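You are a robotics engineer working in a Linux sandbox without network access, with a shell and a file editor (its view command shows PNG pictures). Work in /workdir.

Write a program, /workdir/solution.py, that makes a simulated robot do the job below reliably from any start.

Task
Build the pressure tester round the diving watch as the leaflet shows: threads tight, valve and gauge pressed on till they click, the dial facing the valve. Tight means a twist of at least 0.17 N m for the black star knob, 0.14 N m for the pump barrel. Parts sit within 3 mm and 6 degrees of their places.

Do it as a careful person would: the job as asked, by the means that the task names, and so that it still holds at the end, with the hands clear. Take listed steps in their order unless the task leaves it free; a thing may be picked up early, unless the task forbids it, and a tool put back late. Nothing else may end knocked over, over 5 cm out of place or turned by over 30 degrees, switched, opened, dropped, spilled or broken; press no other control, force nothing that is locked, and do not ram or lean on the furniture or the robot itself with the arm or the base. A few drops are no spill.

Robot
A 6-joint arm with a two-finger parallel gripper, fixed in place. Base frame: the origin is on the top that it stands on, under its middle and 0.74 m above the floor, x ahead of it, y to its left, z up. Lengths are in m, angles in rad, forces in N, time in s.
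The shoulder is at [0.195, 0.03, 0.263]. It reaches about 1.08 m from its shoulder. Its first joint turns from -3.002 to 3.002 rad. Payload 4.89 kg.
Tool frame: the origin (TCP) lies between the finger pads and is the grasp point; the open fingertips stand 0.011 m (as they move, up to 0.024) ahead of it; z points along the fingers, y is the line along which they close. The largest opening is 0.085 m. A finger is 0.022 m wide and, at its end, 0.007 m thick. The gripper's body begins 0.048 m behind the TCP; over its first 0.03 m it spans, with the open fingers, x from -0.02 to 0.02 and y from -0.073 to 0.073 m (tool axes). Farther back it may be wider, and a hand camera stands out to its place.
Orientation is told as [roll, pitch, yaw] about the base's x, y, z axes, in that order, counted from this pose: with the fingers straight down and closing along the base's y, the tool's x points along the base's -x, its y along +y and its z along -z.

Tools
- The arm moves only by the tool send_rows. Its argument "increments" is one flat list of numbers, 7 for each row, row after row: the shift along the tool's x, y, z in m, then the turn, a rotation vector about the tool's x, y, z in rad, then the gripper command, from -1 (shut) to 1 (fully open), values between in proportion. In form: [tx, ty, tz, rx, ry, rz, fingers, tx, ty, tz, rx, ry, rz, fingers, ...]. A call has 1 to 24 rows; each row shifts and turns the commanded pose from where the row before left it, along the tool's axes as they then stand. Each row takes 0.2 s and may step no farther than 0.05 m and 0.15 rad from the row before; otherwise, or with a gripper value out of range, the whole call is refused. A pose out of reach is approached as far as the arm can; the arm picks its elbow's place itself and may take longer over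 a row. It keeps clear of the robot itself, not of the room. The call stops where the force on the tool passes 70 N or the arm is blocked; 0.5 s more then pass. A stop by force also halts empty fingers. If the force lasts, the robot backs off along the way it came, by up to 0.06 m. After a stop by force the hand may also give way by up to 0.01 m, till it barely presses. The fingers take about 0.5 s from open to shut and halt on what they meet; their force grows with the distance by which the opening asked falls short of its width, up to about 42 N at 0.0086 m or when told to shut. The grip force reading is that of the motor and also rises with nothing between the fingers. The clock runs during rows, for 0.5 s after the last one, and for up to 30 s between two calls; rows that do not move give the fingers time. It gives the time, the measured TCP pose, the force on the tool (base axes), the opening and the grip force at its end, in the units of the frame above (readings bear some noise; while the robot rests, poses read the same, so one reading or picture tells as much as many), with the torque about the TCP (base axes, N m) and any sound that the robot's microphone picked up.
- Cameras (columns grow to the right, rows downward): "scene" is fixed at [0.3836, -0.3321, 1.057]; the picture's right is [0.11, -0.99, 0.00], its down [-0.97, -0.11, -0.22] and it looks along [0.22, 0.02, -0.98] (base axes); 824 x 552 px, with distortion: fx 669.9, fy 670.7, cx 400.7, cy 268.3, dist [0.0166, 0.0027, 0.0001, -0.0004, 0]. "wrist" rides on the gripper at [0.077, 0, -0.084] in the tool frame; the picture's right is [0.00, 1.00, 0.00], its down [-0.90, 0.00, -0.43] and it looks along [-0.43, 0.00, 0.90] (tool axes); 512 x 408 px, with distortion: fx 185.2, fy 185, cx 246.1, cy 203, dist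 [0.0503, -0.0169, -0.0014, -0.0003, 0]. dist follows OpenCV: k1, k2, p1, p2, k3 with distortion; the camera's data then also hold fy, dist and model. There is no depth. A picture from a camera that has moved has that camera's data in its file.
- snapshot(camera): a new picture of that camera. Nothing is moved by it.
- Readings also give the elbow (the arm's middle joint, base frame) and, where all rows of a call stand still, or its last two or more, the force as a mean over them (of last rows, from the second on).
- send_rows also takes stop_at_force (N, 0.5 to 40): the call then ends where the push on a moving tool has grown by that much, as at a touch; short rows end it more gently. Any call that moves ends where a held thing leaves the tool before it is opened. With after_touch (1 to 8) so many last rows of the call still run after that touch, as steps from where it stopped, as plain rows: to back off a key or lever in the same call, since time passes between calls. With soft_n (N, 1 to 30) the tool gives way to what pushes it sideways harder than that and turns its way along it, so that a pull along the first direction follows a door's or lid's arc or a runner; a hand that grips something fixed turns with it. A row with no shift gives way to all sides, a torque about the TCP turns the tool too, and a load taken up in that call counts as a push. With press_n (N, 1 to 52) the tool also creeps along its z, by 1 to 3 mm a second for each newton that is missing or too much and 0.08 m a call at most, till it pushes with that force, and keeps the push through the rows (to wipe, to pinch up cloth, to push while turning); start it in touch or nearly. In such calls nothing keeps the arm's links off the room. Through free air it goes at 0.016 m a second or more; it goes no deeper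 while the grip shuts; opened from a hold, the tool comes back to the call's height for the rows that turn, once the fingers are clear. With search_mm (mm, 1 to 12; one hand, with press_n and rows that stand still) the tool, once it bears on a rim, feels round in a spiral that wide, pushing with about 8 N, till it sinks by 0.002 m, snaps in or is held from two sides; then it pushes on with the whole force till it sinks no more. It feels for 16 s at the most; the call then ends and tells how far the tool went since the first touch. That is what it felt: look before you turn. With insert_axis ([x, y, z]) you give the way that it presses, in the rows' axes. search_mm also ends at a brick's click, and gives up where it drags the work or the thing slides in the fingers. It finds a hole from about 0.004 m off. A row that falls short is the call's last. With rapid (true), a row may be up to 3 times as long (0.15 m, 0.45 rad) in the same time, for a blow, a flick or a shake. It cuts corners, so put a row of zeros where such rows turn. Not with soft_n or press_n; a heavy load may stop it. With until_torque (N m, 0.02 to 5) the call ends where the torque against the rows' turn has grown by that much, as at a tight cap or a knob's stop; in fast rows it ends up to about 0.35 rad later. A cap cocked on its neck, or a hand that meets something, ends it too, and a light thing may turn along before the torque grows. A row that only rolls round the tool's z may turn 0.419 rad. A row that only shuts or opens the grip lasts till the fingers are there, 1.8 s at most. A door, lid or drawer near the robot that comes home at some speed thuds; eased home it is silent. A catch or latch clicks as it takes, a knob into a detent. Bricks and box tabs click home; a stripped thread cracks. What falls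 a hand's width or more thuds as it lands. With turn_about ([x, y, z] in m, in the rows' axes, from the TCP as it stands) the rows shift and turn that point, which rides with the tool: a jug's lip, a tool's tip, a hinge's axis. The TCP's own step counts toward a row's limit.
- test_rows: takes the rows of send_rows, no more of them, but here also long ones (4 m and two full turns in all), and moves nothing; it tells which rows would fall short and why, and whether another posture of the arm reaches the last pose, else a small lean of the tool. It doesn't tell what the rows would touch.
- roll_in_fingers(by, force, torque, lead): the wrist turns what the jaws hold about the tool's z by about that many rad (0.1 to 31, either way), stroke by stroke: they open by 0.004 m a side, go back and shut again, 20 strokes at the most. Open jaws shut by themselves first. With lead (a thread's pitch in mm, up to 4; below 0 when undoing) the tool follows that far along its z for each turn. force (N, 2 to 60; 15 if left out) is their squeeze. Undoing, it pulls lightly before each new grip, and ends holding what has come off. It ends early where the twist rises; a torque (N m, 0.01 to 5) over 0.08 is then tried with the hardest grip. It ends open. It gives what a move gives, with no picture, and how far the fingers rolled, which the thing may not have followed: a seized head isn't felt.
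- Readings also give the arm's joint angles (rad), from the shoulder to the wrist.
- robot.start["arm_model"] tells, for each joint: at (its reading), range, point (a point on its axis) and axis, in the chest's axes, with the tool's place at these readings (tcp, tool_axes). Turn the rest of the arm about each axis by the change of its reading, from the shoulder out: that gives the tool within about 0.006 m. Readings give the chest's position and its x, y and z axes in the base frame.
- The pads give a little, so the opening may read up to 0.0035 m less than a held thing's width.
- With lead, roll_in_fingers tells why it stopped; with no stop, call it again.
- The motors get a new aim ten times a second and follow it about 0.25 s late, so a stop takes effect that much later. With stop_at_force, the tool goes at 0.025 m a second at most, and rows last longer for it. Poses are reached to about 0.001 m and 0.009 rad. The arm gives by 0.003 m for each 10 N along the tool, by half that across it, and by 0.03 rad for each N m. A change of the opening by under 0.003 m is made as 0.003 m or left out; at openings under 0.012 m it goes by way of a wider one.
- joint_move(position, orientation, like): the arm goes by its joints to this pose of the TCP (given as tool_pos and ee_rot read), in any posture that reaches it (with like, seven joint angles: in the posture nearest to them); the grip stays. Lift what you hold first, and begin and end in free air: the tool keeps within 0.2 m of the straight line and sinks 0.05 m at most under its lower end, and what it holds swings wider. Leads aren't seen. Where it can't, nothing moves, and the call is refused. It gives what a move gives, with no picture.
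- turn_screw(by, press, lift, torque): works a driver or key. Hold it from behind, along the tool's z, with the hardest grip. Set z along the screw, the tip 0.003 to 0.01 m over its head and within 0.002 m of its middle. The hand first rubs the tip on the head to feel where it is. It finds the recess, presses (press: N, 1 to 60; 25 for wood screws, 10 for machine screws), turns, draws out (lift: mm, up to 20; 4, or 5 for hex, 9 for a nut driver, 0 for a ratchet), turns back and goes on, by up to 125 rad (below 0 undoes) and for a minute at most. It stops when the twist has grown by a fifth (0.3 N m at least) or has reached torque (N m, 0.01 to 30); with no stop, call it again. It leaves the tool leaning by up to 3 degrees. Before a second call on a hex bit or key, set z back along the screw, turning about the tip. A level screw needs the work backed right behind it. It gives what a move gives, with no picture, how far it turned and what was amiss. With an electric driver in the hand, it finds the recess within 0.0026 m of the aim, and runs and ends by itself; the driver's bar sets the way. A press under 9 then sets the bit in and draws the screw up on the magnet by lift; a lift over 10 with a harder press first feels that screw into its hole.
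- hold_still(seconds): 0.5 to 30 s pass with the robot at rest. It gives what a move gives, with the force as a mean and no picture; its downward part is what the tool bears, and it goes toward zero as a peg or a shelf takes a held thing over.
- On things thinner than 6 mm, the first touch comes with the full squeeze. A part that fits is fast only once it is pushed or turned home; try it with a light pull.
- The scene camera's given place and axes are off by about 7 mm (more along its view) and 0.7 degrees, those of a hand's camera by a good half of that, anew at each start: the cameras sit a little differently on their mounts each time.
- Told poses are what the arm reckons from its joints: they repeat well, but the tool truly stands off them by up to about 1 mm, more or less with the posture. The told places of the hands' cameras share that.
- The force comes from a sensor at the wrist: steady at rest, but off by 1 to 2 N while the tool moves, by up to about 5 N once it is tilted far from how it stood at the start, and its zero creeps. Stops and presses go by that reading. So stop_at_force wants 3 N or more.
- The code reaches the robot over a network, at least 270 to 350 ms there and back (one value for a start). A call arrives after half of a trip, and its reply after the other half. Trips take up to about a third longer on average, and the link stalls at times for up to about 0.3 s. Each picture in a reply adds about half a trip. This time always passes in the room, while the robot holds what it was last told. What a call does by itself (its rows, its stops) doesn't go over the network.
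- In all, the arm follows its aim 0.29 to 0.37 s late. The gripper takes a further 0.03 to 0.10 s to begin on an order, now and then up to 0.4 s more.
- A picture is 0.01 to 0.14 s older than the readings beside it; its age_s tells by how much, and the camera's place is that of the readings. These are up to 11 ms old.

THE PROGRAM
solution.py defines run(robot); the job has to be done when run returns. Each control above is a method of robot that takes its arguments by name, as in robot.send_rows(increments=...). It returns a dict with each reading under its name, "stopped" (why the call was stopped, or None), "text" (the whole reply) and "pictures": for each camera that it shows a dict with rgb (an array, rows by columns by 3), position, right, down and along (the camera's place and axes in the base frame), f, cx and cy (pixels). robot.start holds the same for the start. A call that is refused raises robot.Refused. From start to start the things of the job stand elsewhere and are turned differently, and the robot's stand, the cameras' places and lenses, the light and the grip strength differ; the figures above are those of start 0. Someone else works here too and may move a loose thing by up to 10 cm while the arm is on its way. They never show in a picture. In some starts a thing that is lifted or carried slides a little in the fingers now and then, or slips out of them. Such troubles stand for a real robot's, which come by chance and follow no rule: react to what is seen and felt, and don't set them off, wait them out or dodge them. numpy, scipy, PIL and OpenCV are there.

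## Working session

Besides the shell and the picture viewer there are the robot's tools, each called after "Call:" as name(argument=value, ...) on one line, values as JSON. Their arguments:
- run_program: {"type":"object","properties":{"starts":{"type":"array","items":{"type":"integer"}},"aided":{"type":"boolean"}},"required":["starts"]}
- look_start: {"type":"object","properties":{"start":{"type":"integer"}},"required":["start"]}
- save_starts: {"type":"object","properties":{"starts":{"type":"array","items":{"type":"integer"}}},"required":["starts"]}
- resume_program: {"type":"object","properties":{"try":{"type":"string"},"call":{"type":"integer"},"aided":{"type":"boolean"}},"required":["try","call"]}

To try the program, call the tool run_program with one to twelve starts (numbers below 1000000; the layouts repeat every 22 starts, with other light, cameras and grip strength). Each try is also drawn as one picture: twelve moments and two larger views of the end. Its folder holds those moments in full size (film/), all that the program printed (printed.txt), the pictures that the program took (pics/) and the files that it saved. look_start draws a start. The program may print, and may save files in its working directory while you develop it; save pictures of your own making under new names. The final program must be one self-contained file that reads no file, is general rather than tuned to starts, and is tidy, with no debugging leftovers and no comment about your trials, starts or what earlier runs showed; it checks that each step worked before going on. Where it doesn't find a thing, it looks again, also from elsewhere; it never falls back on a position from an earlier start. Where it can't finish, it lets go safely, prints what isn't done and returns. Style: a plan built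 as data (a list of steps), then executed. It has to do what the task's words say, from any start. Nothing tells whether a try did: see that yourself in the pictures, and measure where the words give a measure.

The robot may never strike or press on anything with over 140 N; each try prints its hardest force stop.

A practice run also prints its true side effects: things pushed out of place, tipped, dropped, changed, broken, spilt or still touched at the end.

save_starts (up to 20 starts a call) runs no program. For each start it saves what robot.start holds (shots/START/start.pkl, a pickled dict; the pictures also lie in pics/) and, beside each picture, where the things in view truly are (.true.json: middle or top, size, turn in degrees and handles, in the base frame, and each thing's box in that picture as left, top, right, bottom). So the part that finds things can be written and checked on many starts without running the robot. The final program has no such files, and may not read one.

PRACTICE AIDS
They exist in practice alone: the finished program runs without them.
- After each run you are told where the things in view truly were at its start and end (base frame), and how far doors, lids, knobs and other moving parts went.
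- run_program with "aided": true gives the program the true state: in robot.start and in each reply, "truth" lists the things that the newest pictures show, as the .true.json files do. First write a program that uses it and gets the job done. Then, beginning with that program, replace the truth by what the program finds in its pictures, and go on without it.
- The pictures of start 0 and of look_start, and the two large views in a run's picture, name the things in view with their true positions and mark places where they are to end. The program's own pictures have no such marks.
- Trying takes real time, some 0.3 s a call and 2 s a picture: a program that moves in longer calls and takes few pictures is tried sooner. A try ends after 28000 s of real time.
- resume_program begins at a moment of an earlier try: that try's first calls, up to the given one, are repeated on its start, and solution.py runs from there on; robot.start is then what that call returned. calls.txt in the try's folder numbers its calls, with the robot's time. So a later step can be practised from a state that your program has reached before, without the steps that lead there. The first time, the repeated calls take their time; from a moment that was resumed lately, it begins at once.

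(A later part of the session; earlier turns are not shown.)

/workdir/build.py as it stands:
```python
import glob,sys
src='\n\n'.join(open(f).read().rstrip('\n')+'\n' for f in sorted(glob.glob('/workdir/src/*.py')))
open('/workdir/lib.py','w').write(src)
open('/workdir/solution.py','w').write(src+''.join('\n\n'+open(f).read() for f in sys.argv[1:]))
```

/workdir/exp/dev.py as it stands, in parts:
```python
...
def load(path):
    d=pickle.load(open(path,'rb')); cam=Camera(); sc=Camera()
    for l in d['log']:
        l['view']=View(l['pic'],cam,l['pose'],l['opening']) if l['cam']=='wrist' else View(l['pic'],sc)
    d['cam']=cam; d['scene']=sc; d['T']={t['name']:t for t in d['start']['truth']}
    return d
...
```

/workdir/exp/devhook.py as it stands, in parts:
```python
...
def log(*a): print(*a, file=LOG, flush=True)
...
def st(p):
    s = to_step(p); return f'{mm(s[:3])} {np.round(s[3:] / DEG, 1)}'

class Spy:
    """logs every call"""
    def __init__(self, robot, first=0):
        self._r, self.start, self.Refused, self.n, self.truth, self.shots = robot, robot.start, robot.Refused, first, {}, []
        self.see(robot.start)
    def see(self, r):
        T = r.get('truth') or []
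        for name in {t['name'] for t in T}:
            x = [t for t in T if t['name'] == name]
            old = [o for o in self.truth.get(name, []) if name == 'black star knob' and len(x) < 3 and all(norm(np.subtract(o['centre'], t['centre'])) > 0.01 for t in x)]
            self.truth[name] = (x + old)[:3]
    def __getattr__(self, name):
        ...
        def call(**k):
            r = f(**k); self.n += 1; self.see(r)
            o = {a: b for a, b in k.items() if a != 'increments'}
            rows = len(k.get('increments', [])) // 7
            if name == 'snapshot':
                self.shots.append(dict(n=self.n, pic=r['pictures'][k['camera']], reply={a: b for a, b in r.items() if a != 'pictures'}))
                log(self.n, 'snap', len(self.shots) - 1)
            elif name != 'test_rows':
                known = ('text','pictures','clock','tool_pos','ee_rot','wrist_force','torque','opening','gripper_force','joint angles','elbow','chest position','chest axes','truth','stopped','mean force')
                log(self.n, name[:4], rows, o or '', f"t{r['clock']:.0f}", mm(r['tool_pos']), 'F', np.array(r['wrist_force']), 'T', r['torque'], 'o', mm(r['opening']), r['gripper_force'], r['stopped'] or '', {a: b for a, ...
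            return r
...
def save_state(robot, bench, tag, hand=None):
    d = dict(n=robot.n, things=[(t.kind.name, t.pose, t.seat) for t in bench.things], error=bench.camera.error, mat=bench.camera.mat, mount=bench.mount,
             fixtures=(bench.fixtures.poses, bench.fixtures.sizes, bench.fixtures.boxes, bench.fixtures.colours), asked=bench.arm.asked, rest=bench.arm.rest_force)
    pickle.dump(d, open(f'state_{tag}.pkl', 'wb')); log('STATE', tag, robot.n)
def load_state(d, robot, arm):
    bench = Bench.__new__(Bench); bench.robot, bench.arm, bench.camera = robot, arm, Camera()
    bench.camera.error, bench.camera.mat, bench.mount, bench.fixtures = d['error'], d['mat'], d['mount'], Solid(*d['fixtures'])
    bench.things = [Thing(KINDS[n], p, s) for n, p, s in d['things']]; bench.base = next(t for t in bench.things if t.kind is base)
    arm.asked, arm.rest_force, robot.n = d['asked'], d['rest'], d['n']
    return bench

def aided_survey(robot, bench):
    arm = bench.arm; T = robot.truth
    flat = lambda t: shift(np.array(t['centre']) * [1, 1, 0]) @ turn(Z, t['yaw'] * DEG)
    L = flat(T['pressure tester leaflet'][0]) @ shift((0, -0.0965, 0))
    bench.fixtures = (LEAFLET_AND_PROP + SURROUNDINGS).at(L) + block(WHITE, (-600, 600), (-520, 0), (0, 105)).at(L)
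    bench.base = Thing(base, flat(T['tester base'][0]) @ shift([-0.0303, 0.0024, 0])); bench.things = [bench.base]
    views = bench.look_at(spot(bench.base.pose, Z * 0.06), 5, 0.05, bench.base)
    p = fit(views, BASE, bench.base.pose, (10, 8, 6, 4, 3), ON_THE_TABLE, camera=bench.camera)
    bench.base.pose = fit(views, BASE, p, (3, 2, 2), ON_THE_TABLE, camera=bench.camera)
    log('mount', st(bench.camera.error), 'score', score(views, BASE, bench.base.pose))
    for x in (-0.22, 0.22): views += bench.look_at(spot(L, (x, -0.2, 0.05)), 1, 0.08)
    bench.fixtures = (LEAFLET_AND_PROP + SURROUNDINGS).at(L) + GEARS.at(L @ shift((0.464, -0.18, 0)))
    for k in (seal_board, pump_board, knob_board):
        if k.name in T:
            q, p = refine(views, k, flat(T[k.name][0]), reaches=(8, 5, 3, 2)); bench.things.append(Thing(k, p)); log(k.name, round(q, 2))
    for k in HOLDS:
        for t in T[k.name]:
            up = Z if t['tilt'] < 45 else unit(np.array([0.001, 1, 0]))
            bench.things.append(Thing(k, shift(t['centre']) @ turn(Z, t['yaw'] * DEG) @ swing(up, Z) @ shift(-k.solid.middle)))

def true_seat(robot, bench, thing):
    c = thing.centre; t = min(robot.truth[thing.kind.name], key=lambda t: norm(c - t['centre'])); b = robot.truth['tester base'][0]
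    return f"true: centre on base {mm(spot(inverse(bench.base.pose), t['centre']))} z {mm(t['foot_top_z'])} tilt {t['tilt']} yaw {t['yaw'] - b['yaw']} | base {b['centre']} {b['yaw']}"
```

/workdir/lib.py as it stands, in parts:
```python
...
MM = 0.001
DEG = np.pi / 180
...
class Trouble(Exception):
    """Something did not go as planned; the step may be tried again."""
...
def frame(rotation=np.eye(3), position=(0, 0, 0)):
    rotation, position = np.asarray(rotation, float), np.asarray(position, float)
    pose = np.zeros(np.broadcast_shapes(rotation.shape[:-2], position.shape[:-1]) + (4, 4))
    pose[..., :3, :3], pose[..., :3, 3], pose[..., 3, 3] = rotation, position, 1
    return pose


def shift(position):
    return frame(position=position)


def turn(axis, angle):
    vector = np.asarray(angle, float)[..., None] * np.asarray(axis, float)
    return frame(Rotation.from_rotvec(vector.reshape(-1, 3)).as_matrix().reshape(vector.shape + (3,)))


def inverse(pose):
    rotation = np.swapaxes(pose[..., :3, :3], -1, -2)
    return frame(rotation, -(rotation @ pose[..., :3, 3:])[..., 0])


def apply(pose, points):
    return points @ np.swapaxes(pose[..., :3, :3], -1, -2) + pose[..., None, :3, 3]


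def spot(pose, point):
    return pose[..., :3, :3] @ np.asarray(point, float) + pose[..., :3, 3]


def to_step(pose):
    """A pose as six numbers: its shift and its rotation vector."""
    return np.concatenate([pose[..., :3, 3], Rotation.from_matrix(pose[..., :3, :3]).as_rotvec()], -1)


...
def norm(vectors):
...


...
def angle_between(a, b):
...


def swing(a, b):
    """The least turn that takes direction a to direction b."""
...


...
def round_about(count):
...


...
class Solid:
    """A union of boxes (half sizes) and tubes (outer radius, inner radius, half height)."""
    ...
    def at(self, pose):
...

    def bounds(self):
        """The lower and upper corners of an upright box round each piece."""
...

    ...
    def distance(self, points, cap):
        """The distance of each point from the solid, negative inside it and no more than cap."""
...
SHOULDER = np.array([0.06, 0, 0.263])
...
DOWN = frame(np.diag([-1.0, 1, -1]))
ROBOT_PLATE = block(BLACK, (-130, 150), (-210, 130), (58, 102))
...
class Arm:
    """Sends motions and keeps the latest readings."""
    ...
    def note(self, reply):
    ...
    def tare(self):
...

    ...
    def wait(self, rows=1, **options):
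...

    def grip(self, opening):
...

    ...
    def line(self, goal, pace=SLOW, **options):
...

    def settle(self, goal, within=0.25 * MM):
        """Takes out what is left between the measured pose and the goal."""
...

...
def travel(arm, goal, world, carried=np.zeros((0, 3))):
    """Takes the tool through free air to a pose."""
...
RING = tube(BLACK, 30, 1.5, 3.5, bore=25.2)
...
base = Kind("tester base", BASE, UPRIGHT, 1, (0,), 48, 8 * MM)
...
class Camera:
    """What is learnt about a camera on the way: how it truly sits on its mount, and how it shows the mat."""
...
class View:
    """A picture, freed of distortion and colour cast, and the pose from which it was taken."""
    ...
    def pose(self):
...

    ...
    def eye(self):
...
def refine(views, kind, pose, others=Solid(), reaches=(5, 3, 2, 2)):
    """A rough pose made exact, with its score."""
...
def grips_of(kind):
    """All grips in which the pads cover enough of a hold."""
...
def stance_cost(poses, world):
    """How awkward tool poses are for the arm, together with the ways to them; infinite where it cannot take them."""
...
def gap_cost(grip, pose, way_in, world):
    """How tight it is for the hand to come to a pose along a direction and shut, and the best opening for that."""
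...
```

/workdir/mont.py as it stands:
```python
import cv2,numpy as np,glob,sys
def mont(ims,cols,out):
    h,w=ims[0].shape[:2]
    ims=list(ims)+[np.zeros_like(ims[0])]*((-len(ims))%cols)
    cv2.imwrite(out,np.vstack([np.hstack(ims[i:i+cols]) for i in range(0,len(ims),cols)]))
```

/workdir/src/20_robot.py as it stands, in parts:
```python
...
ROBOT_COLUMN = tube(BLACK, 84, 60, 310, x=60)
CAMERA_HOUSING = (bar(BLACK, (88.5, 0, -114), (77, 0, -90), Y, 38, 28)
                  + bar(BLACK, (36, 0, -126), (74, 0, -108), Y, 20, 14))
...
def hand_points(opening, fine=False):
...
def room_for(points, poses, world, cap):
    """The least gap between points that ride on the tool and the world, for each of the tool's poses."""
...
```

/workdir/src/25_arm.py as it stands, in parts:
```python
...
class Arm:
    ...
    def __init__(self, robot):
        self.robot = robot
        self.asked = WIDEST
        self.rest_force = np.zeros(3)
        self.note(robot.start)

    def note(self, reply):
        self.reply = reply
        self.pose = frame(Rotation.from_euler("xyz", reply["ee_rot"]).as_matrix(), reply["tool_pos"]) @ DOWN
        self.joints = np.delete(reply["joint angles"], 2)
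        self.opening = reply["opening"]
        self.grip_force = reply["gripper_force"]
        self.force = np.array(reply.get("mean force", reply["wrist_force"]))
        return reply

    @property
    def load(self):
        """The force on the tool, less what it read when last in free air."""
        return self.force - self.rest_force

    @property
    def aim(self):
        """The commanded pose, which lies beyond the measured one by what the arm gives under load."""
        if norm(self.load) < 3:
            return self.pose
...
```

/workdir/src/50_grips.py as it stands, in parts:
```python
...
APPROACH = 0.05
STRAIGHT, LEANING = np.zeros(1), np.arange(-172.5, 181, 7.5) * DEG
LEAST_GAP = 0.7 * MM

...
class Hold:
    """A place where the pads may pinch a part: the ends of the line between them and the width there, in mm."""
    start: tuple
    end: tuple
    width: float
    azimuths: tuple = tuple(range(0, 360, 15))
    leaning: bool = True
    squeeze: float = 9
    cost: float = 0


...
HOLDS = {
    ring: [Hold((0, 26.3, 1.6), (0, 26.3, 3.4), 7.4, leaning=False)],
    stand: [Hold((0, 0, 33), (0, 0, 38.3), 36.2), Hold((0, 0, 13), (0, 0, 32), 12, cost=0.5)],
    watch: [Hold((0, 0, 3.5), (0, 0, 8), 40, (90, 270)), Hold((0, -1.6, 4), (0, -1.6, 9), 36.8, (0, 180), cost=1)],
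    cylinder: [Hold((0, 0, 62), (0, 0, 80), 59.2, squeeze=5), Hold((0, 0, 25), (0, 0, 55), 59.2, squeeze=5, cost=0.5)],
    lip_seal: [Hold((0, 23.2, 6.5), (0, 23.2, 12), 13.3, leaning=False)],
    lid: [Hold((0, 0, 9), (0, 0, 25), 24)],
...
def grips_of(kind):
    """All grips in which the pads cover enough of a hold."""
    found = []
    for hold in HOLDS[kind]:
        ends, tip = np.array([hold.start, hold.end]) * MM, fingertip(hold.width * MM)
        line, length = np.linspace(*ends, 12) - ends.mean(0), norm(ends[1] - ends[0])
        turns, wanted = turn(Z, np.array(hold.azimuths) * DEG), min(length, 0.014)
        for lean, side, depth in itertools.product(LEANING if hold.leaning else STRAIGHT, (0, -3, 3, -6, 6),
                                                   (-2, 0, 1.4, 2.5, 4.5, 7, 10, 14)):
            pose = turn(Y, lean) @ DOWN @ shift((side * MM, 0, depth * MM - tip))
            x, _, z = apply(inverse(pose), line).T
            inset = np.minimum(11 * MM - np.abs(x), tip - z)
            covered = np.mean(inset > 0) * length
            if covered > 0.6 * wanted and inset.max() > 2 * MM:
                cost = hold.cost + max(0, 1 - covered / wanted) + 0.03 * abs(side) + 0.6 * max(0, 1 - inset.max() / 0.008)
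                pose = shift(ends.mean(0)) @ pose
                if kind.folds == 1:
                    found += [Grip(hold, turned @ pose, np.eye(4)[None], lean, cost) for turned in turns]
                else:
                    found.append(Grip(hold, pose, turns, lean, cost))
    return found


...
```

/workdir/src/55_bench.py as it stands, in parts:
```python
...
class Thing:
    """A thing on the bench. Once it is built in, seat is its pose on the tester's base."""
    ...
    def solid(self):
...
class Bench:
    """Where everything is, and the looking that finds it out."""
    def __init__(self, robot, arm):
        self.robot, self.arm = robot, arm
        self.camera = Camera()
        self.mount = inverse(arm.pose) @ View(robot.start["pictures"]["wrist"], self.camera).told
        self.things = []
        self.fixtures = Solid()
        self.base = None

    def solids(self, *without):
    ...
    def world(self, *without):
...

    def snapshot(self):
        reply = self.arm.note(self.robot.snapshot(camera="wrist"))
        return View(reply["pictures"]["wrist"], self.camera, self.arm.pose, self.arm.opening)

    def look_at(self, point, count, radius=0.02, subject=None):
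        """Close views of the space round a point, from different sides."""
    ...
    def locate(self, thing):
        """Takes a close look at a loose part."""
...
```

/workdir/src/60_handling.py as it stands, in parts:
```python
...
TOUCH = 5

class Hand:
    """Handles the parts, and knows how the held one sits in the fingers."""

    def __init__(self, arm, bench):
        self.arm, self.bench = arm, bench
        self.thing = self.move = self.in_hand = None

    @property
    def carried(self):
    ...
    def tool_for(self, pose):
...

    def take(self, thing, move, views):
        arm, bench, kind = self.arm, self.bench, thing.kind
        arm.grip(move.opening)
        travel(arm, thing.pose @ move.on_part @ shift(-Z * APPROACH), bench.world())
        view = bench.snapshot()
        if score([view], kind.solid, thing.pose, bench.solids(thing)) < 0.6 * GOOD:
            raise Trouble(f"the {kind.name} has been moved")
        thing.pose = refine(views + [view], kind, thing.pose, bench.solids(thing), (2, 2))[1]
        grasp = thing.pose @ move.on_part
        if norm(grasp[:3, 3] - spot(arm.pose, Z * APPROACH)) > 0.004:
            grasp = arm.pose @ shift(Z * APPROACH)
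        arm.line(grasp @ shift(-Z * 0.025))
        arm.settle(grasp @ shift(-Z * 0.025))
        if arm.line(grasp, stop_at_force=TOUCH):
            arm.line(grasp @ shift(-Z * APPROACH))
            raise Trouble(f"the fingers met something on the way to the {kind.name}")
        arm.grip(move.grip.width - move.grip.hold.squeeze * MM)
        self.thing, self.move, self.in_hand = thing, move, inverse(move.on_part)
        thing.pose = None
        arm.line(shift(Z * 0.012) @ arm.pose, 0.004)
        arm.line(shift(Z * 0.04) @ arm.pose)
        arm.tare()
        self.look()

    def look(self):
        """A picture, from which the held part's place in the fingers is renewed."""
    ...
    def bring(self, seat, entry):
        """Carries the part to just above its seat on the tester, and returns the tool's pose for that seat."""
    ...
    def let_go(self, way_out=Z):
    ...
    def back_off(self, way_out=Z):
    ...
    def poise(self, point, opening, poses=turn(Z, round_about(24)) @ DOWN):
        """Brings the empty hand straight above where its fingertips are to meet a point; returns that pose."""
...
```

```bash
cd /workdir && cat runs/012_start12/log.txt
```

```text
True /workdir/runs/012_start12
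1 send 11  t3 [ 254.  -436.4  160.5] F [ 0.4 -0.1 -0.1] T [0.02, 0.06, 0.0] o 85.1 0.1  {"joints allow a turn about the tool's z of": [4.363, -1.571]}
2 snap 0
Traceback (most recent call last):
  File "solution.py", line 1539, in run
    aided_survey(robot, bench); save_state(robot, bench, 'survey')
    ~~~~~~~~~~~~^^^^^^^^^^^^^^
  File "solution.py", line 1514, in aided_survey
    views = bench.look_at(spot(bench.base.pose, Z * 0.06), 5, 0.05, bench.base)
  File "solution.py", line 1324, in look_at
    views.append(self.snapshot())
                 ~~~~~~~~~~~~~^^
  File "solution.py", line 1300, in snapshot
    reply = self.arm.note(self.robot.snapshot(camera="wrist"))
  File "solution.py", line 468, in note
    self.pose = frame(Rotation.from_euler("xyz", reply["ee_rot"]).as_matrix(), reply["tool_pos"]) @ DOWN
                                                 ~~~~~^^^^^^^^^^
KeyError: 'ee_rot'
```

```bash
cd /workdir && python3 - <<'EOF'
s=open('src/55_bench.py').read()
s=s.replace('''        reply = self.arm.note(self.robot.snapshot(camera="wrist"))
        return View(reply["pictures"]["wrist"], self.camera, self.arm.pose, self.arm.opening)''','''        picture = self.robot.snapshot(camera="wrist")["pictures"]["wrist"]
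        view = View(picture, self.camera, opening=self.arm.opening)
        view.tool = view.told @ inverse(self.mount)
        return view''')
open('src/55_bench.py','w').write(s)
s=open('exp/devhook.py').read()
s=s.replace("'mean force')","'mean force',\"joints allow a turn about the tool's z of\")")
s=s.replace("reply={a: b for a, b in r.items() if a != 'pictures'}))","reply={a: b for a, b in r.items() if a != 'pictures'}, last=self.last))")
s=s.replace("            elif name != 'test_rows':\n","            elif name != 'test_rows':\n                self.last = {a: b for a, b in r.items() if a not in ('pictures', 'text')}\n")
s=s.replace("        self.see(robot.start)\n","        self.see(robot.start); self.last = {a: b for a, b in robot.start.items() if a not in ('pictures', 'text')}\n")
open('exp/devhook.py','w').write(s)
EOF
python3 - <<'EOF'
import sys; sys.path.insert(0,'/workdir/exp')
from dev import *
d=load('runs/009_start0/data.pkl')
for l in d['log'][:6]: print(to_step(inverse(l['pose'])@l['view'].told)*1000, l['pic']['age_s'] if 'age_s' in l['pic'] else None, l['pic']['position'])
print(d['log'][0]['pic'].keys())
EOF
python3 build.py exp/devhook.py exp/e1.py
```

```text
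[  77.95    0.28  -84.75 -348.87 -350.1  1543.56] 0.044 [ 0.49 -0.39  0.26]
[  77.16   -1.    -84.73 -347.75 -349.04 1543.38] 0.043 [ 0.49 -0.29  0.25]
[  75.87   -0.55  -84.7  -349.5  -348.28 1543.73] 0.038 [ 0.6  -0.29  0.25]
[  76.37    0.63  -84.4  -349.12 -347.68 1543.5 ] 0.042 [ 0.61 -0.38  0.25]
[  77.03    1.    -84.78 -346.88 -348.19 1544.22] 0.035 [ 0.55 -0.45  0.21]
[  77.53   -0.54  -84.24 -350.55 -349.15 1544.11] 0.026 [ 0.51 -0.34  0.28]
dict_keys(['position', 'right', 'down', 'along', 'f', 'cx', 'cy', 'fy', 'dist', 'model', 'age_s', 'rgb'])
```

Call:
run_program(starts=[12], aided=true)

```text
start 12: the program ran to its end; ended at 50 s after 21 calls; force stops 0; side effects: none; picture: runs/013_start12/film.png
truly, at the start (base frame, m): tester base middle [0.247, -0.467, 0.067], turned -90.0 degrees; black seal ring middle [0.207, -0.185, 0.019], turned -86.0 degrees; watch stand middle [0.329, -0.253, 0.028], turned -29.0 degrees; diving watch middle [0.362, -0.348, 0.007], turned 5.0 degrees; clear cylinder middle [0.427, -0.179, 0.048], turned -142.0 degrees; orange lip seal middle [0.191, -0.294, 0.014], turned 134.0 degrees; chamber lid middle [0.199, -0.688, 0.025], turned -164.0 degrees; pump plunger middle [0.245, -0.799, 0.053], turned -176.0 degrees; black star knob middle [0.09, -0.503, 0.008], turned -132.0 degrees; black star knob middle [0.36, -0.563, 0.016], turned 2.0 degrees; black star knob middle [0.416, -0.396, 0.008], turned -107.0 degrees; pressure gauge middle [0.456, -0.809, 0.01], turned 132.0 degrees; red bleed valve middle [0.182, -0.803, 0.015], turned -34.0 degrees; pump barrel middle [0.091, -0.683, 0.017], turned 57.0 degrees; pressure tester leaflet middle [0.581, -0.48, 0.133], turned -90.0 degrees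; seal board middle [0.305, -0.233, 0.01], turned -86.0 degrees
truly, at the end (base frame, m): tester base middle [0.247, -0.467, 0.067], turned -90.0 degrees; black seal ring middle [0.207, -0.185, 0.019], turned -86.0 degrees; watch stand middle [0.329, -0.253, 0.028], turned -29.0 degrees; diving watch middle [0.362, -0.348, 0.007], turned 5.0 degrees; clear cylinder middle [0.427, -0.179, 0.048], turned -142.0 degrees; orange lip seal middle [0.191, -0.294, 0.014], turned 134.0 degrees; chamber lid middle [0.199, -0.688, 0.025], turned -164.0 degrees; pump plunger middle [0.245, -0.799, 0.053], turned -176.0 degrees; black star knob middle [0.09, -0.503, 0.008], turned -132.0 degrees; black star knob middle [0.36, -0.563, 0.016], turned 2.0 degrees; black star knob middle [0.416, -0.396, 0.008], turned -107.0 degrees; pressure gauge middle [0.456, -0.809, 0.01], turned 132.0 degrees; red bleed valve middle [0.182, -0.803, 0.015], turned -34.0 degrees; pump barrel middle [0.091, -0.683, 0.017], turned 57.0 degrees; seal board middle [0.305, -0.233, 0.01], turned -86.0 degrees; knob board middle [0.37, -0.531, 0.004], turned -86.0 degrees
```

```bash
cd /workdir && cat runs/013_start12/log.txt; cat > exp/t14.py <<'EOF'
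from dev import *
M=shift([0.077,0,-0.084])
for s in (0,1,5):
    d=load(f'runs/009_start{s}/data.pkl'); st=d['start']
    P=frame(Rotation.from_euler("xyz", st["ee_rot"]).as_matrix(), st["tool_pos"]) @ DOWN
    print(s,'start',(st['pictures']['wrist']['position']-(P@M)[:3,3])*1000, to_step(inverse(P)@View(st['pictures']['wrist'],Camera()).told)*1000)
    for l in d['log'][:12]:
        if l['cam']=='wrist': print('  ',(l['view'].told[:3,3]-(l['pose']@M)[:3,3])*1000,l['pose'][:3,3], to_step(inverse(l['pose'])@l['view'].told)[3:]*1000)
EOF
python3 exp/t14.py
```

```text
True /workdir/runs/013_start12
1 send 11  t3 [ 254.  -436.4  160.5] F [ 0.4 -0.1 -0.1] T [0.02, 0.06, 0.0] o 85.1 0.1  
2 snap 0
3 send 23  t9 [ 274.4 -422.5  154.6] F [ 0.1 -1.   0.4] T [0.14, -0.01, 0.0] o 85.1 0.1  
4 snap 1
5 send 15  t14 [ 272.8 -474.9  181.7] F [ 0.  -0.9  1.1] T [0.07, -0.05, -0.01] o 85.1 0.0  
6 snap 2
7 send 23  t20 [ 249.2 -407.2  156.5] F [ 0.4 -0.7 -0.1] T [0.06, 0.08, 0.01] o 85.1 0.0  
8 snap 3
9 send 20  t25 [ 224.  -451.7  156.1] F [0.1 0.4 1. ] T [-0.11, 0.05, -0.03] o 85.1 0.1  
10 snap 4
mount [ 2.8 -3.5 -2.1] [-0.4  0.2 -0. ] score 0.7545648281304399
11 send 8  t29 [ 283.6 -260.6  179.2] F [ 0.2 -0.1  0.1] T [0.0, 0.01, -0.01] o 85.1 0.1  
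12 snap 5
13 send 11  t33 [ 285.3 -656.3  172.8] F [-0.3  0.4 -0.5] T [-0.11, -0.01, 0.02] o 85.1 0.0  
14 snap 6
seal board 0.68
pump board 0.61
knob board 0.78
STATE survey 14
===== black seal ring
15 send 24  t39 [ 240.  -206.7   83.1] F [ 0.  -1.3  0.6] T [0.17, -0.06, -0.04] o 85.1 0.0  
16 send 1  t40 [ 238.  -202.5   80.8] F [ 0.  -1.4 -0.1] T [0.21, -0.01, -0.04] o 85.1 0.0  
17 snap 7
18 send 22  t46 [ 221.1 -185.    89.7] F [-0.6 -0.7 -0.1] T [0.08, -0.08, -0.01] o 85.1 0.0  
19 snap 8
20 send 10  t50 [ 222.  -211.6  115.9] F [-0.7 -0.3  0.1] T [0.04, -0.11, -0.03] o 85.1 0.1  
21 snap 9
located [ 206.8 -184.3   18.4] [0.207, -0.185, 0.019] tilt 0.9079331946654964
Traceback (most recent call last):
  File "solution.py", line 1549, in run
    log('move', round(time.time() - t, 1), st(inverse(DOWN) @ move.on_part), move.grip.cost, move.opening, move.release, st(inverse(bench.base.pose) @ move.goal @ move.on_part @ DOWN))
                                                              ^^^^^^^^^^^^
AttributeError: 'NoneType' object has no attribute 'on_part'

0 start [-0.9  -0.69  0.4 ] [  77.9    -0.69  -84.4  -350.35 -348.82 1543.46]
   [-0.87 -0.47  0.75] [ 0.55 -0.34  0.17] [-348.87 -350.1  1543.56]
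   [-0.82 -0.6   0.73] [ 0.55 -0.34  0.17] [-347.75 -349.04 1543.38]
   [-1.18 -0.41  0.7 ] [ 0.55 -0.34  0.17] [-349.5  -348.28 1543.73]
   [-0.86 -0.22  0.4 ] [ 0.55 -0.34  0.17] [-349.12 -347.68 1543.5 ]
   [-1.01 -0.36  0.7 ] [ 0.55 -0.34  0.17] [-346.88 -348.19 1544.22]
   [-0.38 -0.54  0.44] [ 0.55 -0.34  0.17] [-350.55 -349.15 1544.11]
   [-0.86 -0.48  1.05] [ 0.24 -0.14  0.2 ] [-349.6  -348.86 1543.92]
   [-0.84  0.1   0.55] [ 0.36 -0.27  0.2 ] [-348.86 -350.38 1544.95]
   [-0.97 -0.63  0.3 ] [ 0.49 -0.4   0.2 ] [-347.99 -350.87 1543.79]
   [-1.04 -0.27  0.7 ] [ 0.62 -0.52  0.2 ] [-348.34 -349.9  1543.95]
   [-0.94 -0.47  0.5 ] [ 0.77 -0.37  0.2 ] [-348.51 -349.95 1543.82]
   [-0.95 -0.31  0.66] [ 0.64 -0.24  0.2 ] [-347.58 -348.29 1544.91]
1 start [0.7  0.65 0.8 ] [  76.3     0.65  -84.8  -348.18 -350.09 1543.55]
   [0.9  0.55 0.9 ] [ 0.24 -0.58  0.17] [-348.65 -350.1  1543.39]
   [0.66 0.1  0.5 ] [ 0.24 -0.58  0.17] [-349.38 -348.56 1541.58]
   [0.4  0.51 0.6 ] [ 0.24 -0.58  0.17] [-349.17 -347.6  1541.87]
   [0.63 0.57 0.46] [ 0.24 -0.58  0.17] [-348.59 -349.14 1542.06]
   [0.25 0.15 0.69] [ 0.24 -0.58  0.17] [-348.56 -349.79 1542.4 ]
   [0.95 0.08 0.32] [ 0.24 -0.58  0.17] [-349.82 -348.45 1542.56]
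   [0.8  0.34 0.5 ] [ 0.16 -0.22  0.2 ] [-350.14 -349.01 1543.15]
   [0.83 0.87 0.85] [ 0.16 -0.4   0.2 ] [-346.66 -351.43 1542.65]
   [0.73 0.77 0.55] [ 0.16 -0.58  0.2 ] [-346.89 -350.78 1542.67]
   [0.57 0.73 0.75] [ 0.16 -0.76  0.2 ] [-347.8  -350.74 1542.46]
   [0.57 0.06 0.55] [ 0.38 -0.76  0.2 ] [-349.49 -349.24 1542.63]
   [0.76 0.28 0.59] [ 0.38 -0.58  0.2 ] [-350.89 -348.78 1543.15]
5 start [-0.1  -0.47  0.4 ] [  77.1    -0.47  -84.4  -349.04 -348.79 1544.17]
   [ 0.17 -0.3   1.05] [ 0.24 -0.48  0.17] [-345.49 -348.32 1543.9 ]
   [-0.6  -0.97  0.85] [ 0.24 -0.48  0.17] [-349.07 -347.6  1544.41]
   [-0.3  -0.29  0.5 ] [ 0.24 -0.48  0.17] [-350.14 -349.27 1542.1 ]
   [-0.31 -0.51  0.75] [ 0.24 -0.48  0.17] [-349.7  -348.87 1542.17]
   [-0.38 -0.74  1.2 ] [ 0.24 -0.48  0.17] [-347.33 -348.31 1544.1 ]
   [-0.22 -1.05  0.34] [ 0.24 -0.48  0.17] [-349.22 -349.34 1543.53]
   [-0.2  -0.34  0.2 ] [ 0.26 -0.12  0.2 ] [-349.73 -347.37 1545.76]
   [-0.42 -0.45  0.68] [ 0.16 -0.3   0.2 ] [-345.34 -348.94 1543.29]
   [-0.18 -0.85  0.32] [ 0.16 -0.48  0.2 ] [-347.21 -350.33 1543.08]
   [-0.28 -0.55  0.72] [ 0.16 -0.66  0.2 ] [-347.26 -350.14 1543.03]
   [-0.28 -0.45  0.72] [ 0.16 -0.84  0.2 ] [-347.3  -350.73 1542.94]
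   [-0.5  -0.56  0.7 ] [ 0.38 -0.84  0.2 ] [-347.96 -349.91 1543.48]
```

```bash
cd /workdir && cat > exp/t14.py <<'EOF'
from dev import *
for s in range(11):
    d=pickle.load(open(f'runs/009_start{s}/data.pkl','rb')); A=[];y=[];R=[]
    for l in d['log']:
        if l['cam']=='wrist':
            A.append(np.hstack([np.eye(3),l['pose'][:3,:3]])); y.append(l['pic']['position']-l['pose'][:3,3])
            R.append(to_step(inverse(l['pose'])@frame(np.stack([l['pic'][k] for k in ('right','down','along')],1)))[3:])
    A=np.vstack(A);y=np.concatenate(y); x=np.linalg.lstsq(A,y,rcond=None)[0]; print(s,x*1000,((A@x-y).reshape(-1,3)*1000).std(0),np.mean(R,0)*1000,np.std(R,0)*1000)
print(l['pic']['position'].tolist(), d['start']['tool_pos'], d['start']['ee_rot'], d['start']['arm_model'].keys(), d['start']['arm_model']['tcp'])
EOF
python3 exp/t14.py
```

```text
0 [ -0.94  -0.41   0.02  76.84  -0.1  -84.6 ] [0.24 0.17 0.17] [-348.68 -349.01 1544.01] [0.91 1.11 0.47]
1 [  0.56   0.42  -0.49  76.84   0.   -85.11] [0.11 0.24 0.14] [-349.15 -349.41 1542.57] [1.35 1.01 0.56]
2 [  0.84  -0.38  -0.44  76.82  -0.12 -85.05] [0.19 0.22 0.18] [-348.88 -348.75 1542.21] [0.91 1.24 0.79]
3 [  0.49  -0.66   0.77  76.78   0.04 -83.82] [0.13 0.26 0.21] [-349.03 -348.01 1541.96] [1.19 0.96 0.7 ]
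4 [ -0.25  -0.88  -0.59  76.8   -0.16 -85.12] [0.23 0.23 0.18] [-347.98 -348.72 1541.54] [1.32 0.9  0.75]
5 [ -0.41  -0.55   0.04  76.84  -0.1  -84.64] [0.16 0.2  0.24] [-348.25 -349.01 1543.43] [1.47 0.94 0.83]
6 [  0.86   0.1    0.7   76.82  -0.12 -83.86] [0.11 0.2  0.24] [-349.29 -349.61 1542.59] [1.58 1.28 0.51]
7 [  0.57  -0.28   0.25  76.83   0.02 -84.4 ] [0.18 0.16 0.18] [-349.12 -348.85 1542.76] [1.05 1.   0.73]
8 [  0.6   -0.42   0.11  76.86   0.01 -84.61] [0.24 0.17 0.16] [-348.81 -348.55 1544.37] [0.75 1.34 0.53]
9 [ -0.73   0.27   0.2   76.31   0.02 -83.51] [0.18 0.16 0.11] [-348.87 -348.16 1543.35] [0.75 1.13 0.81]
10 [  0.85  -0.31   0.35  76.76  -0.06 -84.27] [0.17 0.19 0.16] [-348.99 -347.78 1540.45] [0.75 1.07 0.79]
[-0.0404, -0.5197, 1.0199] [0.4827, -0.3166, 0.2933] [-0.002, 0.0, 0.0] dict_keys(['at', 'range', 'point', 'axis', 'slides', 'tcp', 'tool_axes']) [0.4827, -0.3166, 0.0303]
```

```bash
cd /workdir && python3 - <<'EOF'
s=open('src/20_robot.py').read()
s=s.replace('''CAMERA_HOUSING =''','''CAMERA_MOUNT = shift((0.07685, 0, -0.0844)) @ turn(Y, -25.5 * DEG) @ turn(Z, 90 * DEG)
CAMERA_HOUSING =''')
open('src/20_robot.py','w').write(s)
s=open('src/25_arm.py').read()
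s=s.replace('''        self.rest_force = np.zeros(3)
        self.note(robot.start)
''','''        self.rest_force = np.zeros(3)
        self.offset = np.zeros(3)
        self.note(robot.start)
''')
s=s.replace('''reply["tool_pos"]) @ DOWN''','''reply["tool_pos"] + self.offset) @ DOWN''')
s=s.replace('''    @property
    def load(self):''','''    def agree_with(self, tool):
        """Draws the readings toward the tool's place as the hand's camera tells it."""
        change = 0.3 * np.clip(tool[:3, 3] - self.pose[:3, 3], -MM, MM)
        self.offset, self.pose = self.offset + change, shift(change) @ self.pose

    @property
    def load(self):''')
open('src/25_arm.py','w').write(s)
s=open('src/55_bench.py').read()
s=s.replace('''        self.mount = inverse(arm.pose) @ View(robot.start["pictures"]["wrist"], self.camera).told
''','')
s=s.replace('''        view.tool = view.told @ inverse(self.mount)
''','''        view.tool = view.told @ inverse(CAMERA_MOUNT)
        self.arm.agree_with(view.tool)
''').replace('self.mount','CAMERA_MOUNT')
open('src/55_bench.py','w').write(s)
s=open('exp/devhook.py').read()
s=s.replace("mount=bench.mount,","offset=bench.arm.offset,").replace("bench.mount, bench.fixtures = d['error'], d['mat'], d['mount'],","bench.fixtures = d['error'], d['mat'],")
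s=s.replace("    arm.asked, arm.rest_force, robot.n = d['asked'], d['rest'], d['n']","    arm.asked, arm.rest_force, robot.n, arm.offset = d['asked'], d['rest'], d['n'], d.get('offset', np.zeros(3)); arm.note(arm.reply)")
open('exp/devhook.py','w').write(s)
EOF
python3 build.py exp/devhook.py exp/e1.py
cat >> exp/dev.py <<'EOF'

KINDS = {k.name: k for k in (ring, stand, watch, cylinder, lip_seal, lid, knob, valve, gauge, barrel, plunger, base, leaflet, seal_board, pump_board, knob_board, gear_board)}
def mm(v): return np.round(np.array(v) / MM, 1)
def st(p):
    s = to_step(p); return f'{mm(s[:3])} {np.round(s[3:] / DEG, 1)}'
def state(run,tag):
    d=pickle.load(open(glob.glob(f'runs/{run}*')[0]+f'/state_{tag}.pkl','rb'))
    bench = Bench.__new__(Bench); bench.camera = Camera()
    bench.camera.error, bench.camera.mat, bench.fixtures = d['error'], d['mat'], Solid(*d['fixtures'])
    bench.things = [Thing(KINDS[n], p, s) for n, p, s in d['things']]; bench.base = next(t for t in bench.things if t.kind is base)
    return bench
def shots(run,bench):
    S=pickle.load(open(glob.glob(f'runs/{run}*')[0]+'/shots.pkl','rb')); V=[]
    for s in S:
        v=View(s['pic'],bench.camera,opening=s['last']['opening']); v.tool=v.told@inverse(CAMERA_MOUNT); v.n=s['n']; v.truth=s['reply'].get('truth'); V.append(v)
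    return V
def get(bench,kind): return next(t for t in bench.things if t.kind is kind)
EOF
cat > exp/t15.py <<'EOF'
from dev import *
print(to_step(CAMERA_MOUNT)*1000)
b=state('013','survey'); th=get(b,ring); W=b.world(th)
goals=b.base.pose@shift([0,0,0.031])@turn(Z,round_about(24))
for g in grips_of(ring)[:6]:
    print(st(inverse(DOWN)@g.pose),g.cost,room_for(hand_points(g.width + 0.006, True), g.pose, RING, 0.01))
    P=th.pose@g.turns@g.pose; print(' ',stance_cost(P,W)); print(' ',[round(gap_cost(g,p,p[:3,2],W)[0],1) for p in P])
    P=goals@g.pose; print(' ',stance_cost(P,W)); print(' ',[round(gap_cost(g,p,p[:3,2],W)[0],1) for p in P])
EOF
python3 exp/t15.py 2>&1 | sed 's/np.float64//g' | head -12
```

```text
[  76.85    0.    -84.4  -349.03 -349.03 1542.47]
[  0.   26.3 -25.7] [0. 0. 0.] 0.4275 [0.]
  [inf inf inf inf inf inf inf inf inf inf inf inf inf inf inf inf inf inf inf inf inf inf inf inf]
  [(0.0), (0.0), (0.0), (0.0), (0.0), (0.0), (0.0), (0.0), (0.0), (0.0), (0.0), (0.0), (0.0), (0.0), (0.0), (0.0), (0.0), (0.0), (0.0), (0.0), (0.0), (0.0), (0.0), (0.0)]
  [0.   0.   0.   0.   0.   0.   0.   0.   0.   0.   0.   0.66  inf 0.99 0.22 0.   0.   0.   0.   0.   0.   0.   0.   0.  ]
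  [inf, inf, (1.5), inf, (1.7), inf, (1.5), inf, inf, inf, (1.5), inf, (1.7), inf, (1.5), inf, inf, inf, (1.5), inf, (1.7), inf, (1.5), inf]
[  0.   26.3 -24.6] [0. 0. 0.] 0.34500000000000025 [0.]
  [inf inf inf inf inf inf inf inf inf inf inf inf inf inf inf inf inf inf inf inf inf inf inf inf]
  [(0.1), (0.2), (0.2), (0.2), (0.2), (0.2), (0.2), (0.2), (0.2), (0.2), (0.2), (0.2), (0.2), (0.2), (0.2), (0.2), (0.2), (0.2), (0.2), (0.2), (0.2), (0.2), (0.2), (0.2)]
  [0.   0.   0.   0.   0.   0.   0.   0.   0.   0.   0.   0.66  inf 0.99 0.22 0.   0.   0.   0.   0.   0.   0.   0.   0.  ]
  [inf, inf, inf, inf, inf, inf, inf, inf, inf, inf, inf, inf, inf, inf, inf, inf, inf, inf, inf, inf, inf, inf, inf, inf]
[  0.   26.3 -22.6] [0. 0. 0.] 0.1950000000000001 [0.]
```

```bash
cd /workdir && cat > exp/t16.py <<'EOF'
from dev import *
import json
for s in range(22):
    T={}
    for ss in (s,s+22):
      for c in ('scene','wrist'):
        try:
            for t in json.load(open(f'/workdir/shots/{ss}/pics/000_{c}.true.json'))['things']: T[t['name']+str(np.round(t['centre'],1) if 'knob' in t['name'] else '')]=t
        except FileNotFoundError: pass
    o=[]
    for n,t in T.items():
        r=np.hypot(t['centre'][0]-0.06,t['centre'][1])
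        if ('board' not in n and 'leaflet' not in n) and (r<0.31 or r>0.84 or 'base' in n): o.append(f"{t['name'].split()[-1]} {r:.2f} {t['centre'] if r<0.31 else ''}")
    print(s,len([n for n in T if 'board' not in n and 'leaflet' not in n]),'; '.join(o))
EOF
python3 exp/t16.py; python3 -c "
import pickle;print(pickle.load(open('/workdir/shots/0/start.pkl','rb'))['arm_model']['range'])"
```

```text
0 14 base 0.59 ; ring 0.27 [0.303, -0.106, 0.019]; cylinder 0.25 [0.314, -0.003, 0.045]; barrel 0.88 
1 14 base 0.61 ; lid 0.88 ; plunger 1.00 ; valve 0.94 
2 13 base 0.55 ; ring 0.28 [0.336, -0.03, 0.019]; plunger 0.90 ; valve 0.98 ; barrel 0.87 
3 14 base 0.62 ; valve 0.98 ; barrel 0.94 
4 14 base 0.61 ; lid 0.87 ; plunger 1.01 
5 14 base 0.51 ; ring 0.22 [0.226, -0.151, 0.019]; valve 0.86 
6 14 base 0.57 ; ring 0.30 [0.126, -0.294, 0.019]; plunger 0.91 ; valve 0.90 
7 14 base 0.57 ; ring 0.26 [0.305, -0.082, 0.019]; plunger 0.90 
8 14 base 0.56 ; ring 0.23 [0.294, -0.014, 0.019]; lid 0.86 
9 14 base 0.76 ; lid 1.02 ; plunger 0.91 ; barrel 1.03 
10 14 base 0.51 ; ring 0.25 [0.21, -0.201, 0.019]; plunger 0.85 
11 14 base 0.51 ; ring 0.23 [0.232, -0.159, 0.019]; lid 0.86 ; valve 0.85 
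12 14 base 0.50 ; ring 0.24 [0.207, -0.185, 0.019]; gauge 0.90 
13 14 base 0.61 ; ring 0.25 [0.089, -0.248, 0.019]; lid 0.90 ; plunger 0.92 ; barrel 0.97 
14 14 base 0.51 ; ring 0.27 [0.222, -0.21, 0.019]; gauge 0.89 
15 14 base 0.51 ; ring 0.26 [0.216, -0.205, 0.019]; cylinder 0.31 [0.35, -0.108, 0.04]; seal 0.29 [0.087, -0.289, 0.006]; valve 0.86 ; barrel 0.88 
16 14 base 0.57 ; ring 0.31 [0.361, -0.064, 0.019]; lid 0.87 ; barrel 0.96 
17 14 base 0.48 ; ring 0.17 [0.226, -0.026, 0.019]
18 14 base 0.59 ; plunger 0.95 ; gauge 0.88 ; valve 0.90 
19 14 base 0.59 ; ring 0.28 [0.336, -0.021, 0.019]; lid 0.86 ; barrel 0.85 
20 14 base 0.47 ; ring 0.20 [0.215, -0.132, 0.019]; cylinder 0.30 [0.022, -0.298, 0.04]; seal 0.28 [0.222, -0.233, 0.014]
21 14 base 0.51 ; ring 0.19 [0.185, -0.143, 0.019]; stand 0.31 [0.312, -0.175, 0.028]; cylinder 0.28 [0.203, -0.24, 0.048]; lid 0.85 
[[-2.96706, 2.96706], [-1.65806, 1.95477], [0.0, 0.0], [0.03491, 2.86234], [-1.15192, 4.76475], [-2.96706, 2.96706], [-3.05433, 3.05433]]
```

```bash
cd /workdir && python3 - <<'EOF'
s=open('src/50_grips.py').read()
s=s.replace("7.4, leaning=False)]","7.4, most_lean=46)]").replace("13.3, leaning=False)]","13.3, most_lean=46)]")
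s=s.replace("    leaning: bool = True\n","    most_lean: float = 180\n")
s=s.replace("STRAIGHT, LEANING = np.zeros(1), np.arange(-172.5, 181, 7.5) * DEG\n","LEANS = np.arange(-172.5, 181, 7.5) * DEG\n")
s=s.replace("itertools.product(LEANING if hold.leaning else STRAIGHT, (0, -3, 3, -6, 6),","itertools.product(LEANS[np.abs(LEANS) <= hold.most_lean * DEG], (0, -3, 3, -6, 6),")
open('src/50_grips.py','w').write(s)
s=open('src/55_bench.py').read()
s=s.replace('''    def snapshot(self):''','''    def free_spots(self, thing):
        """Poses on the bare mat, well apart from each other and from all things, within easy reach."""
        grid = np.stack(np.meshgrid(np.arange(-0.4, 0.4, 0.02), np.arange(-0.48, -0.08, 0.02), [0.004]), -1).reshape(-1, 3)
        points = apply(self.leaflet, grid)
        room = (ROBOT_PLATE + self.fixtures + self.solids(thing)).distance(points, 0.12)
        costs = 0.1 / np.maximum(room, 1e-3) + 20 * (norm(points - SHOULDER * X) - 0.55) ** 2 + norm(points - thing.centre)
        spots = []
        for _ in range(3):
            spots.append(shift(points[np.argmin(costs)] * (1, 1, 0)))
            costs[norm(points - spots[-1][:3, 3]) < 0.08] = np.inf
        return spots

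    def snapshot(self):''').replace("        self.base = None\n","        self.base = self.leaflet = None\n")
open('src/55_bench.py','w').write(s)
s=open('src/60_handling.py').read()
s=s.replace('''    def take(self, thing, move, views):''','''    def fetch(self, thing, goals, most_lean):
        """Takes a part so that it can go to one of the goals. If need be, it is first put down another way up."""
        bench, kind = self.bench, thing.kind
        for _ in range(4):
            views, world = bench.locate(thing), bench.world(thing)
            grips = [grip for grip in grips_of(kind) if abs(grip.lean) <= most_lean and grip.hold is HOLDS[kind][0]]
            move = plan_move(kind, thing.pose, goals, world, grips)
            if move:
                return self.take(thing, move, views)
            rests = (spot @ turn(Z, round_about(24)) @ resting(kind, up) for up in (Z, Y) for spot in bench.free_spots(thing))
            move = next(filter(None, (plan_move(kind, thing.pose, rest, world, grips_of(kind)) for rest in rests)), None)
            if not move:
                break
            self.take(thing, move, views)
            self.put_down(move.goal)
        raise Trouble(f"no grip on the {kind.name} was found")

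    def put_down(self, goal):
        arm = self.arm
        travel(arm, shift(Z * 0.03) @ self.tool_for(goal), self.bench.world(), self.carried)
        self.look()
        tool = self.tool_for(goal)
        arm.line(shift(Z * 0.003) @ tool)
        arm.settle(shift(Z * 0.003) @ tool)
        arm.tare()
        arm.line(shift(-Z * 0.004) @ tool, MM, stop_at_force=3)
        self.let_go(-arm.pose[:3, 2])

    def take(self, thing, move, views):''')
s=s.replace('''class Hand:''','''def resting(kind, up):
    """The pose in which a part rests on the origin with a direction up. The ring may be let go a little higher."""
    pose = swing(up, Z) @ shift(-kind.solid.middle)
    return shift(Z * ((kind is ring) * 0.004 - kind.solid.at(pose).bounds()[0][:, 2].min())) @ pose


class Hand:''')
open('src/60_handling.py','w').write(s)
s=open('exp/devhook.py').read()
s=s.replace("    bench.base = Thing(base,","    bench.leaflet = L\n    bench.base = Thing(base,").replace("offset=bench.arm.offset,","offset=bench.arm.offset, leaflet=bench.leaflet,").replace("    bench.things = [Thing(KINDS","    bench.leaflet = d['leaflet']; bench.things = [Thing(KINDS")
s+='''

def traced(cls, name, after):
    f = getattr(cls, name)
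    def g(self, *a, **k):
        log('>', name); r = f(self, *a, **k); after(self, r, *a); return r
    setattr(cls, name, g)
def _near(robot, thing): 
    t = min(robot.truth.get(thing.kind.name, [dict(centre=[9,9,9], tilt=-1)]), key=lambda t: norm(thing.centre - t['centre'])); return f"err {mm(thing.centre - t['centre'])} tilt {angle_between(thing.pose[:3, 2], Z) / DEG:.1f} true {t['tilt']}"
traced(Bench, 'locate', lambda s, r, t: log('located', t.kind.name, mm(t.centre), _near(s.robot, t)))
traced(Hand, 'look', lambda s, r: log('in hand', st(s.in_hand @ s.move.on_part), round(s.quality, 2)))
traced(Hand, 'sight_base', lambda s, r: log('base seen', st(inverse(s.bench.base.pose) @ r)))
_plan = plan_move
def plan_move(kind, pose, goals, world, grips):
    t = time.process_time(); m = _plan(kind, pose, goals, world, grips)
    log('plan', round(time.process_time() - t, 1), m and f"lean {m.grip.lean / DEG:.0f} hold {HOLDS[kind].index(m.grip.hold)} at {mm(m.grip.pose[:3, 3])} cost {m.grip.cost:.2f} open {mm(m.opening)} {mm(m.release)} tilts {[round(angle_between((p @ m.on_part)[:3, 2], -Z) / DEG) for p in (pose, m.goal)]}")
    return m
'''
open('exp/devhook.py','w').write(s)
s=open('exp/dev.py').read()
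s=s.replace("    bench.things = [Thing(KINDS","    bench.leaflet=d.get('leaflet'); bench.things = [Thing(KINDS")
open('exp/dev.py','w').write(s)
EOF
cat > exp/e1.py <<'EOF'
SEATS = {ring: (0, 0, 22), stand: (0, 0, 22), watch: (0, 0, 60.3), cylinder: (0, 0, 27), lip_seal: (0, 0, 101.2), lid: (0, 0, 113.2)}
ENTRY = {ring: 14, stand: 9, watch: 0, cylinder: 5, lip_seal: 6, lid: 20}
def run(robot):
    robot = Spy(robot); arm = Arm(robot); bench = Bench(robot, arm); hand = Hand(arm, bench)
    try:
        aided_survey(robot, bench); save_state(robot, bench, 'survey')
        for kind in SEATS:
            thing = next(t for t in bench.things if t.kind is kind); log('=====', kind.name)
            seats = shift(np.array(SEATS[kind]) * MM) @ turn(Z, round_about(1 if kind.folds == 1 else 24))
            hand.fetch(thing, bench.base.pose @ shift(Z * (0.010 if kind is ring else 0)) @ seats, 0.3)
            seat = inverse(bench.base.pose) @ hand.move.goal; seat[2, 3] = seats[0, 2, 3]
            tool = hand.bring(seat, ENTRY[kind] * MM)
            hit = arm.line(shift(-Z * 0.002) @ tool, 0.001, stop_at_force=TOUCH); log('left', mm(arm.pose[:3, 3] - tool[:3, 3]), arm.load)
            if kind is not ring and arm.pose[2, 3] - tool[2, 3] > 0.002:
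                arm.wait(3, press_n=12, search_mm=3); log('left', mm(arm.pose[:3, 3] - tool[:3, 3]), arm.load)
            hand.look(); hand.let_go()
            if kind is ring:
                bench.snapshot(); log(true_seat(robot, bench, thing))
                thing.pose = bench.base.pose @ seat
                pose = hand.poise(spot(thing.pose, Z * 0.005), 0.0535)
                arm.line(shift(-Z * 0.002) @ pose, 0.001, stop_at_force=10); log('left', mm(arm.pose[:3, 3] - pose[:3, 3]), arm.load)
                hand.back_off()
            views = bench.look_at(thing.centre, 2, 0.03, thing)
            q, thing.pose = refine(views, kind, thing.pose, bench.solids(thing)); thing.seat = inverse(bench.base.pose) @ thing.pose
            log('seat', round(q, 2), st(inverse(seat) @ thing.seat), true_seat(robot, bench, thing)); save_state(robot, bench, kind.name.split()[-1])
    except Exception:
        import traceback; log(traceback.format_exc())
    finally:
        pickle.dump(robot.shots, open('shots.pkl', 'wb'))
EOF
python3 build.py exp/devhook.py exp/e1.py
```

```text
(no output)
```

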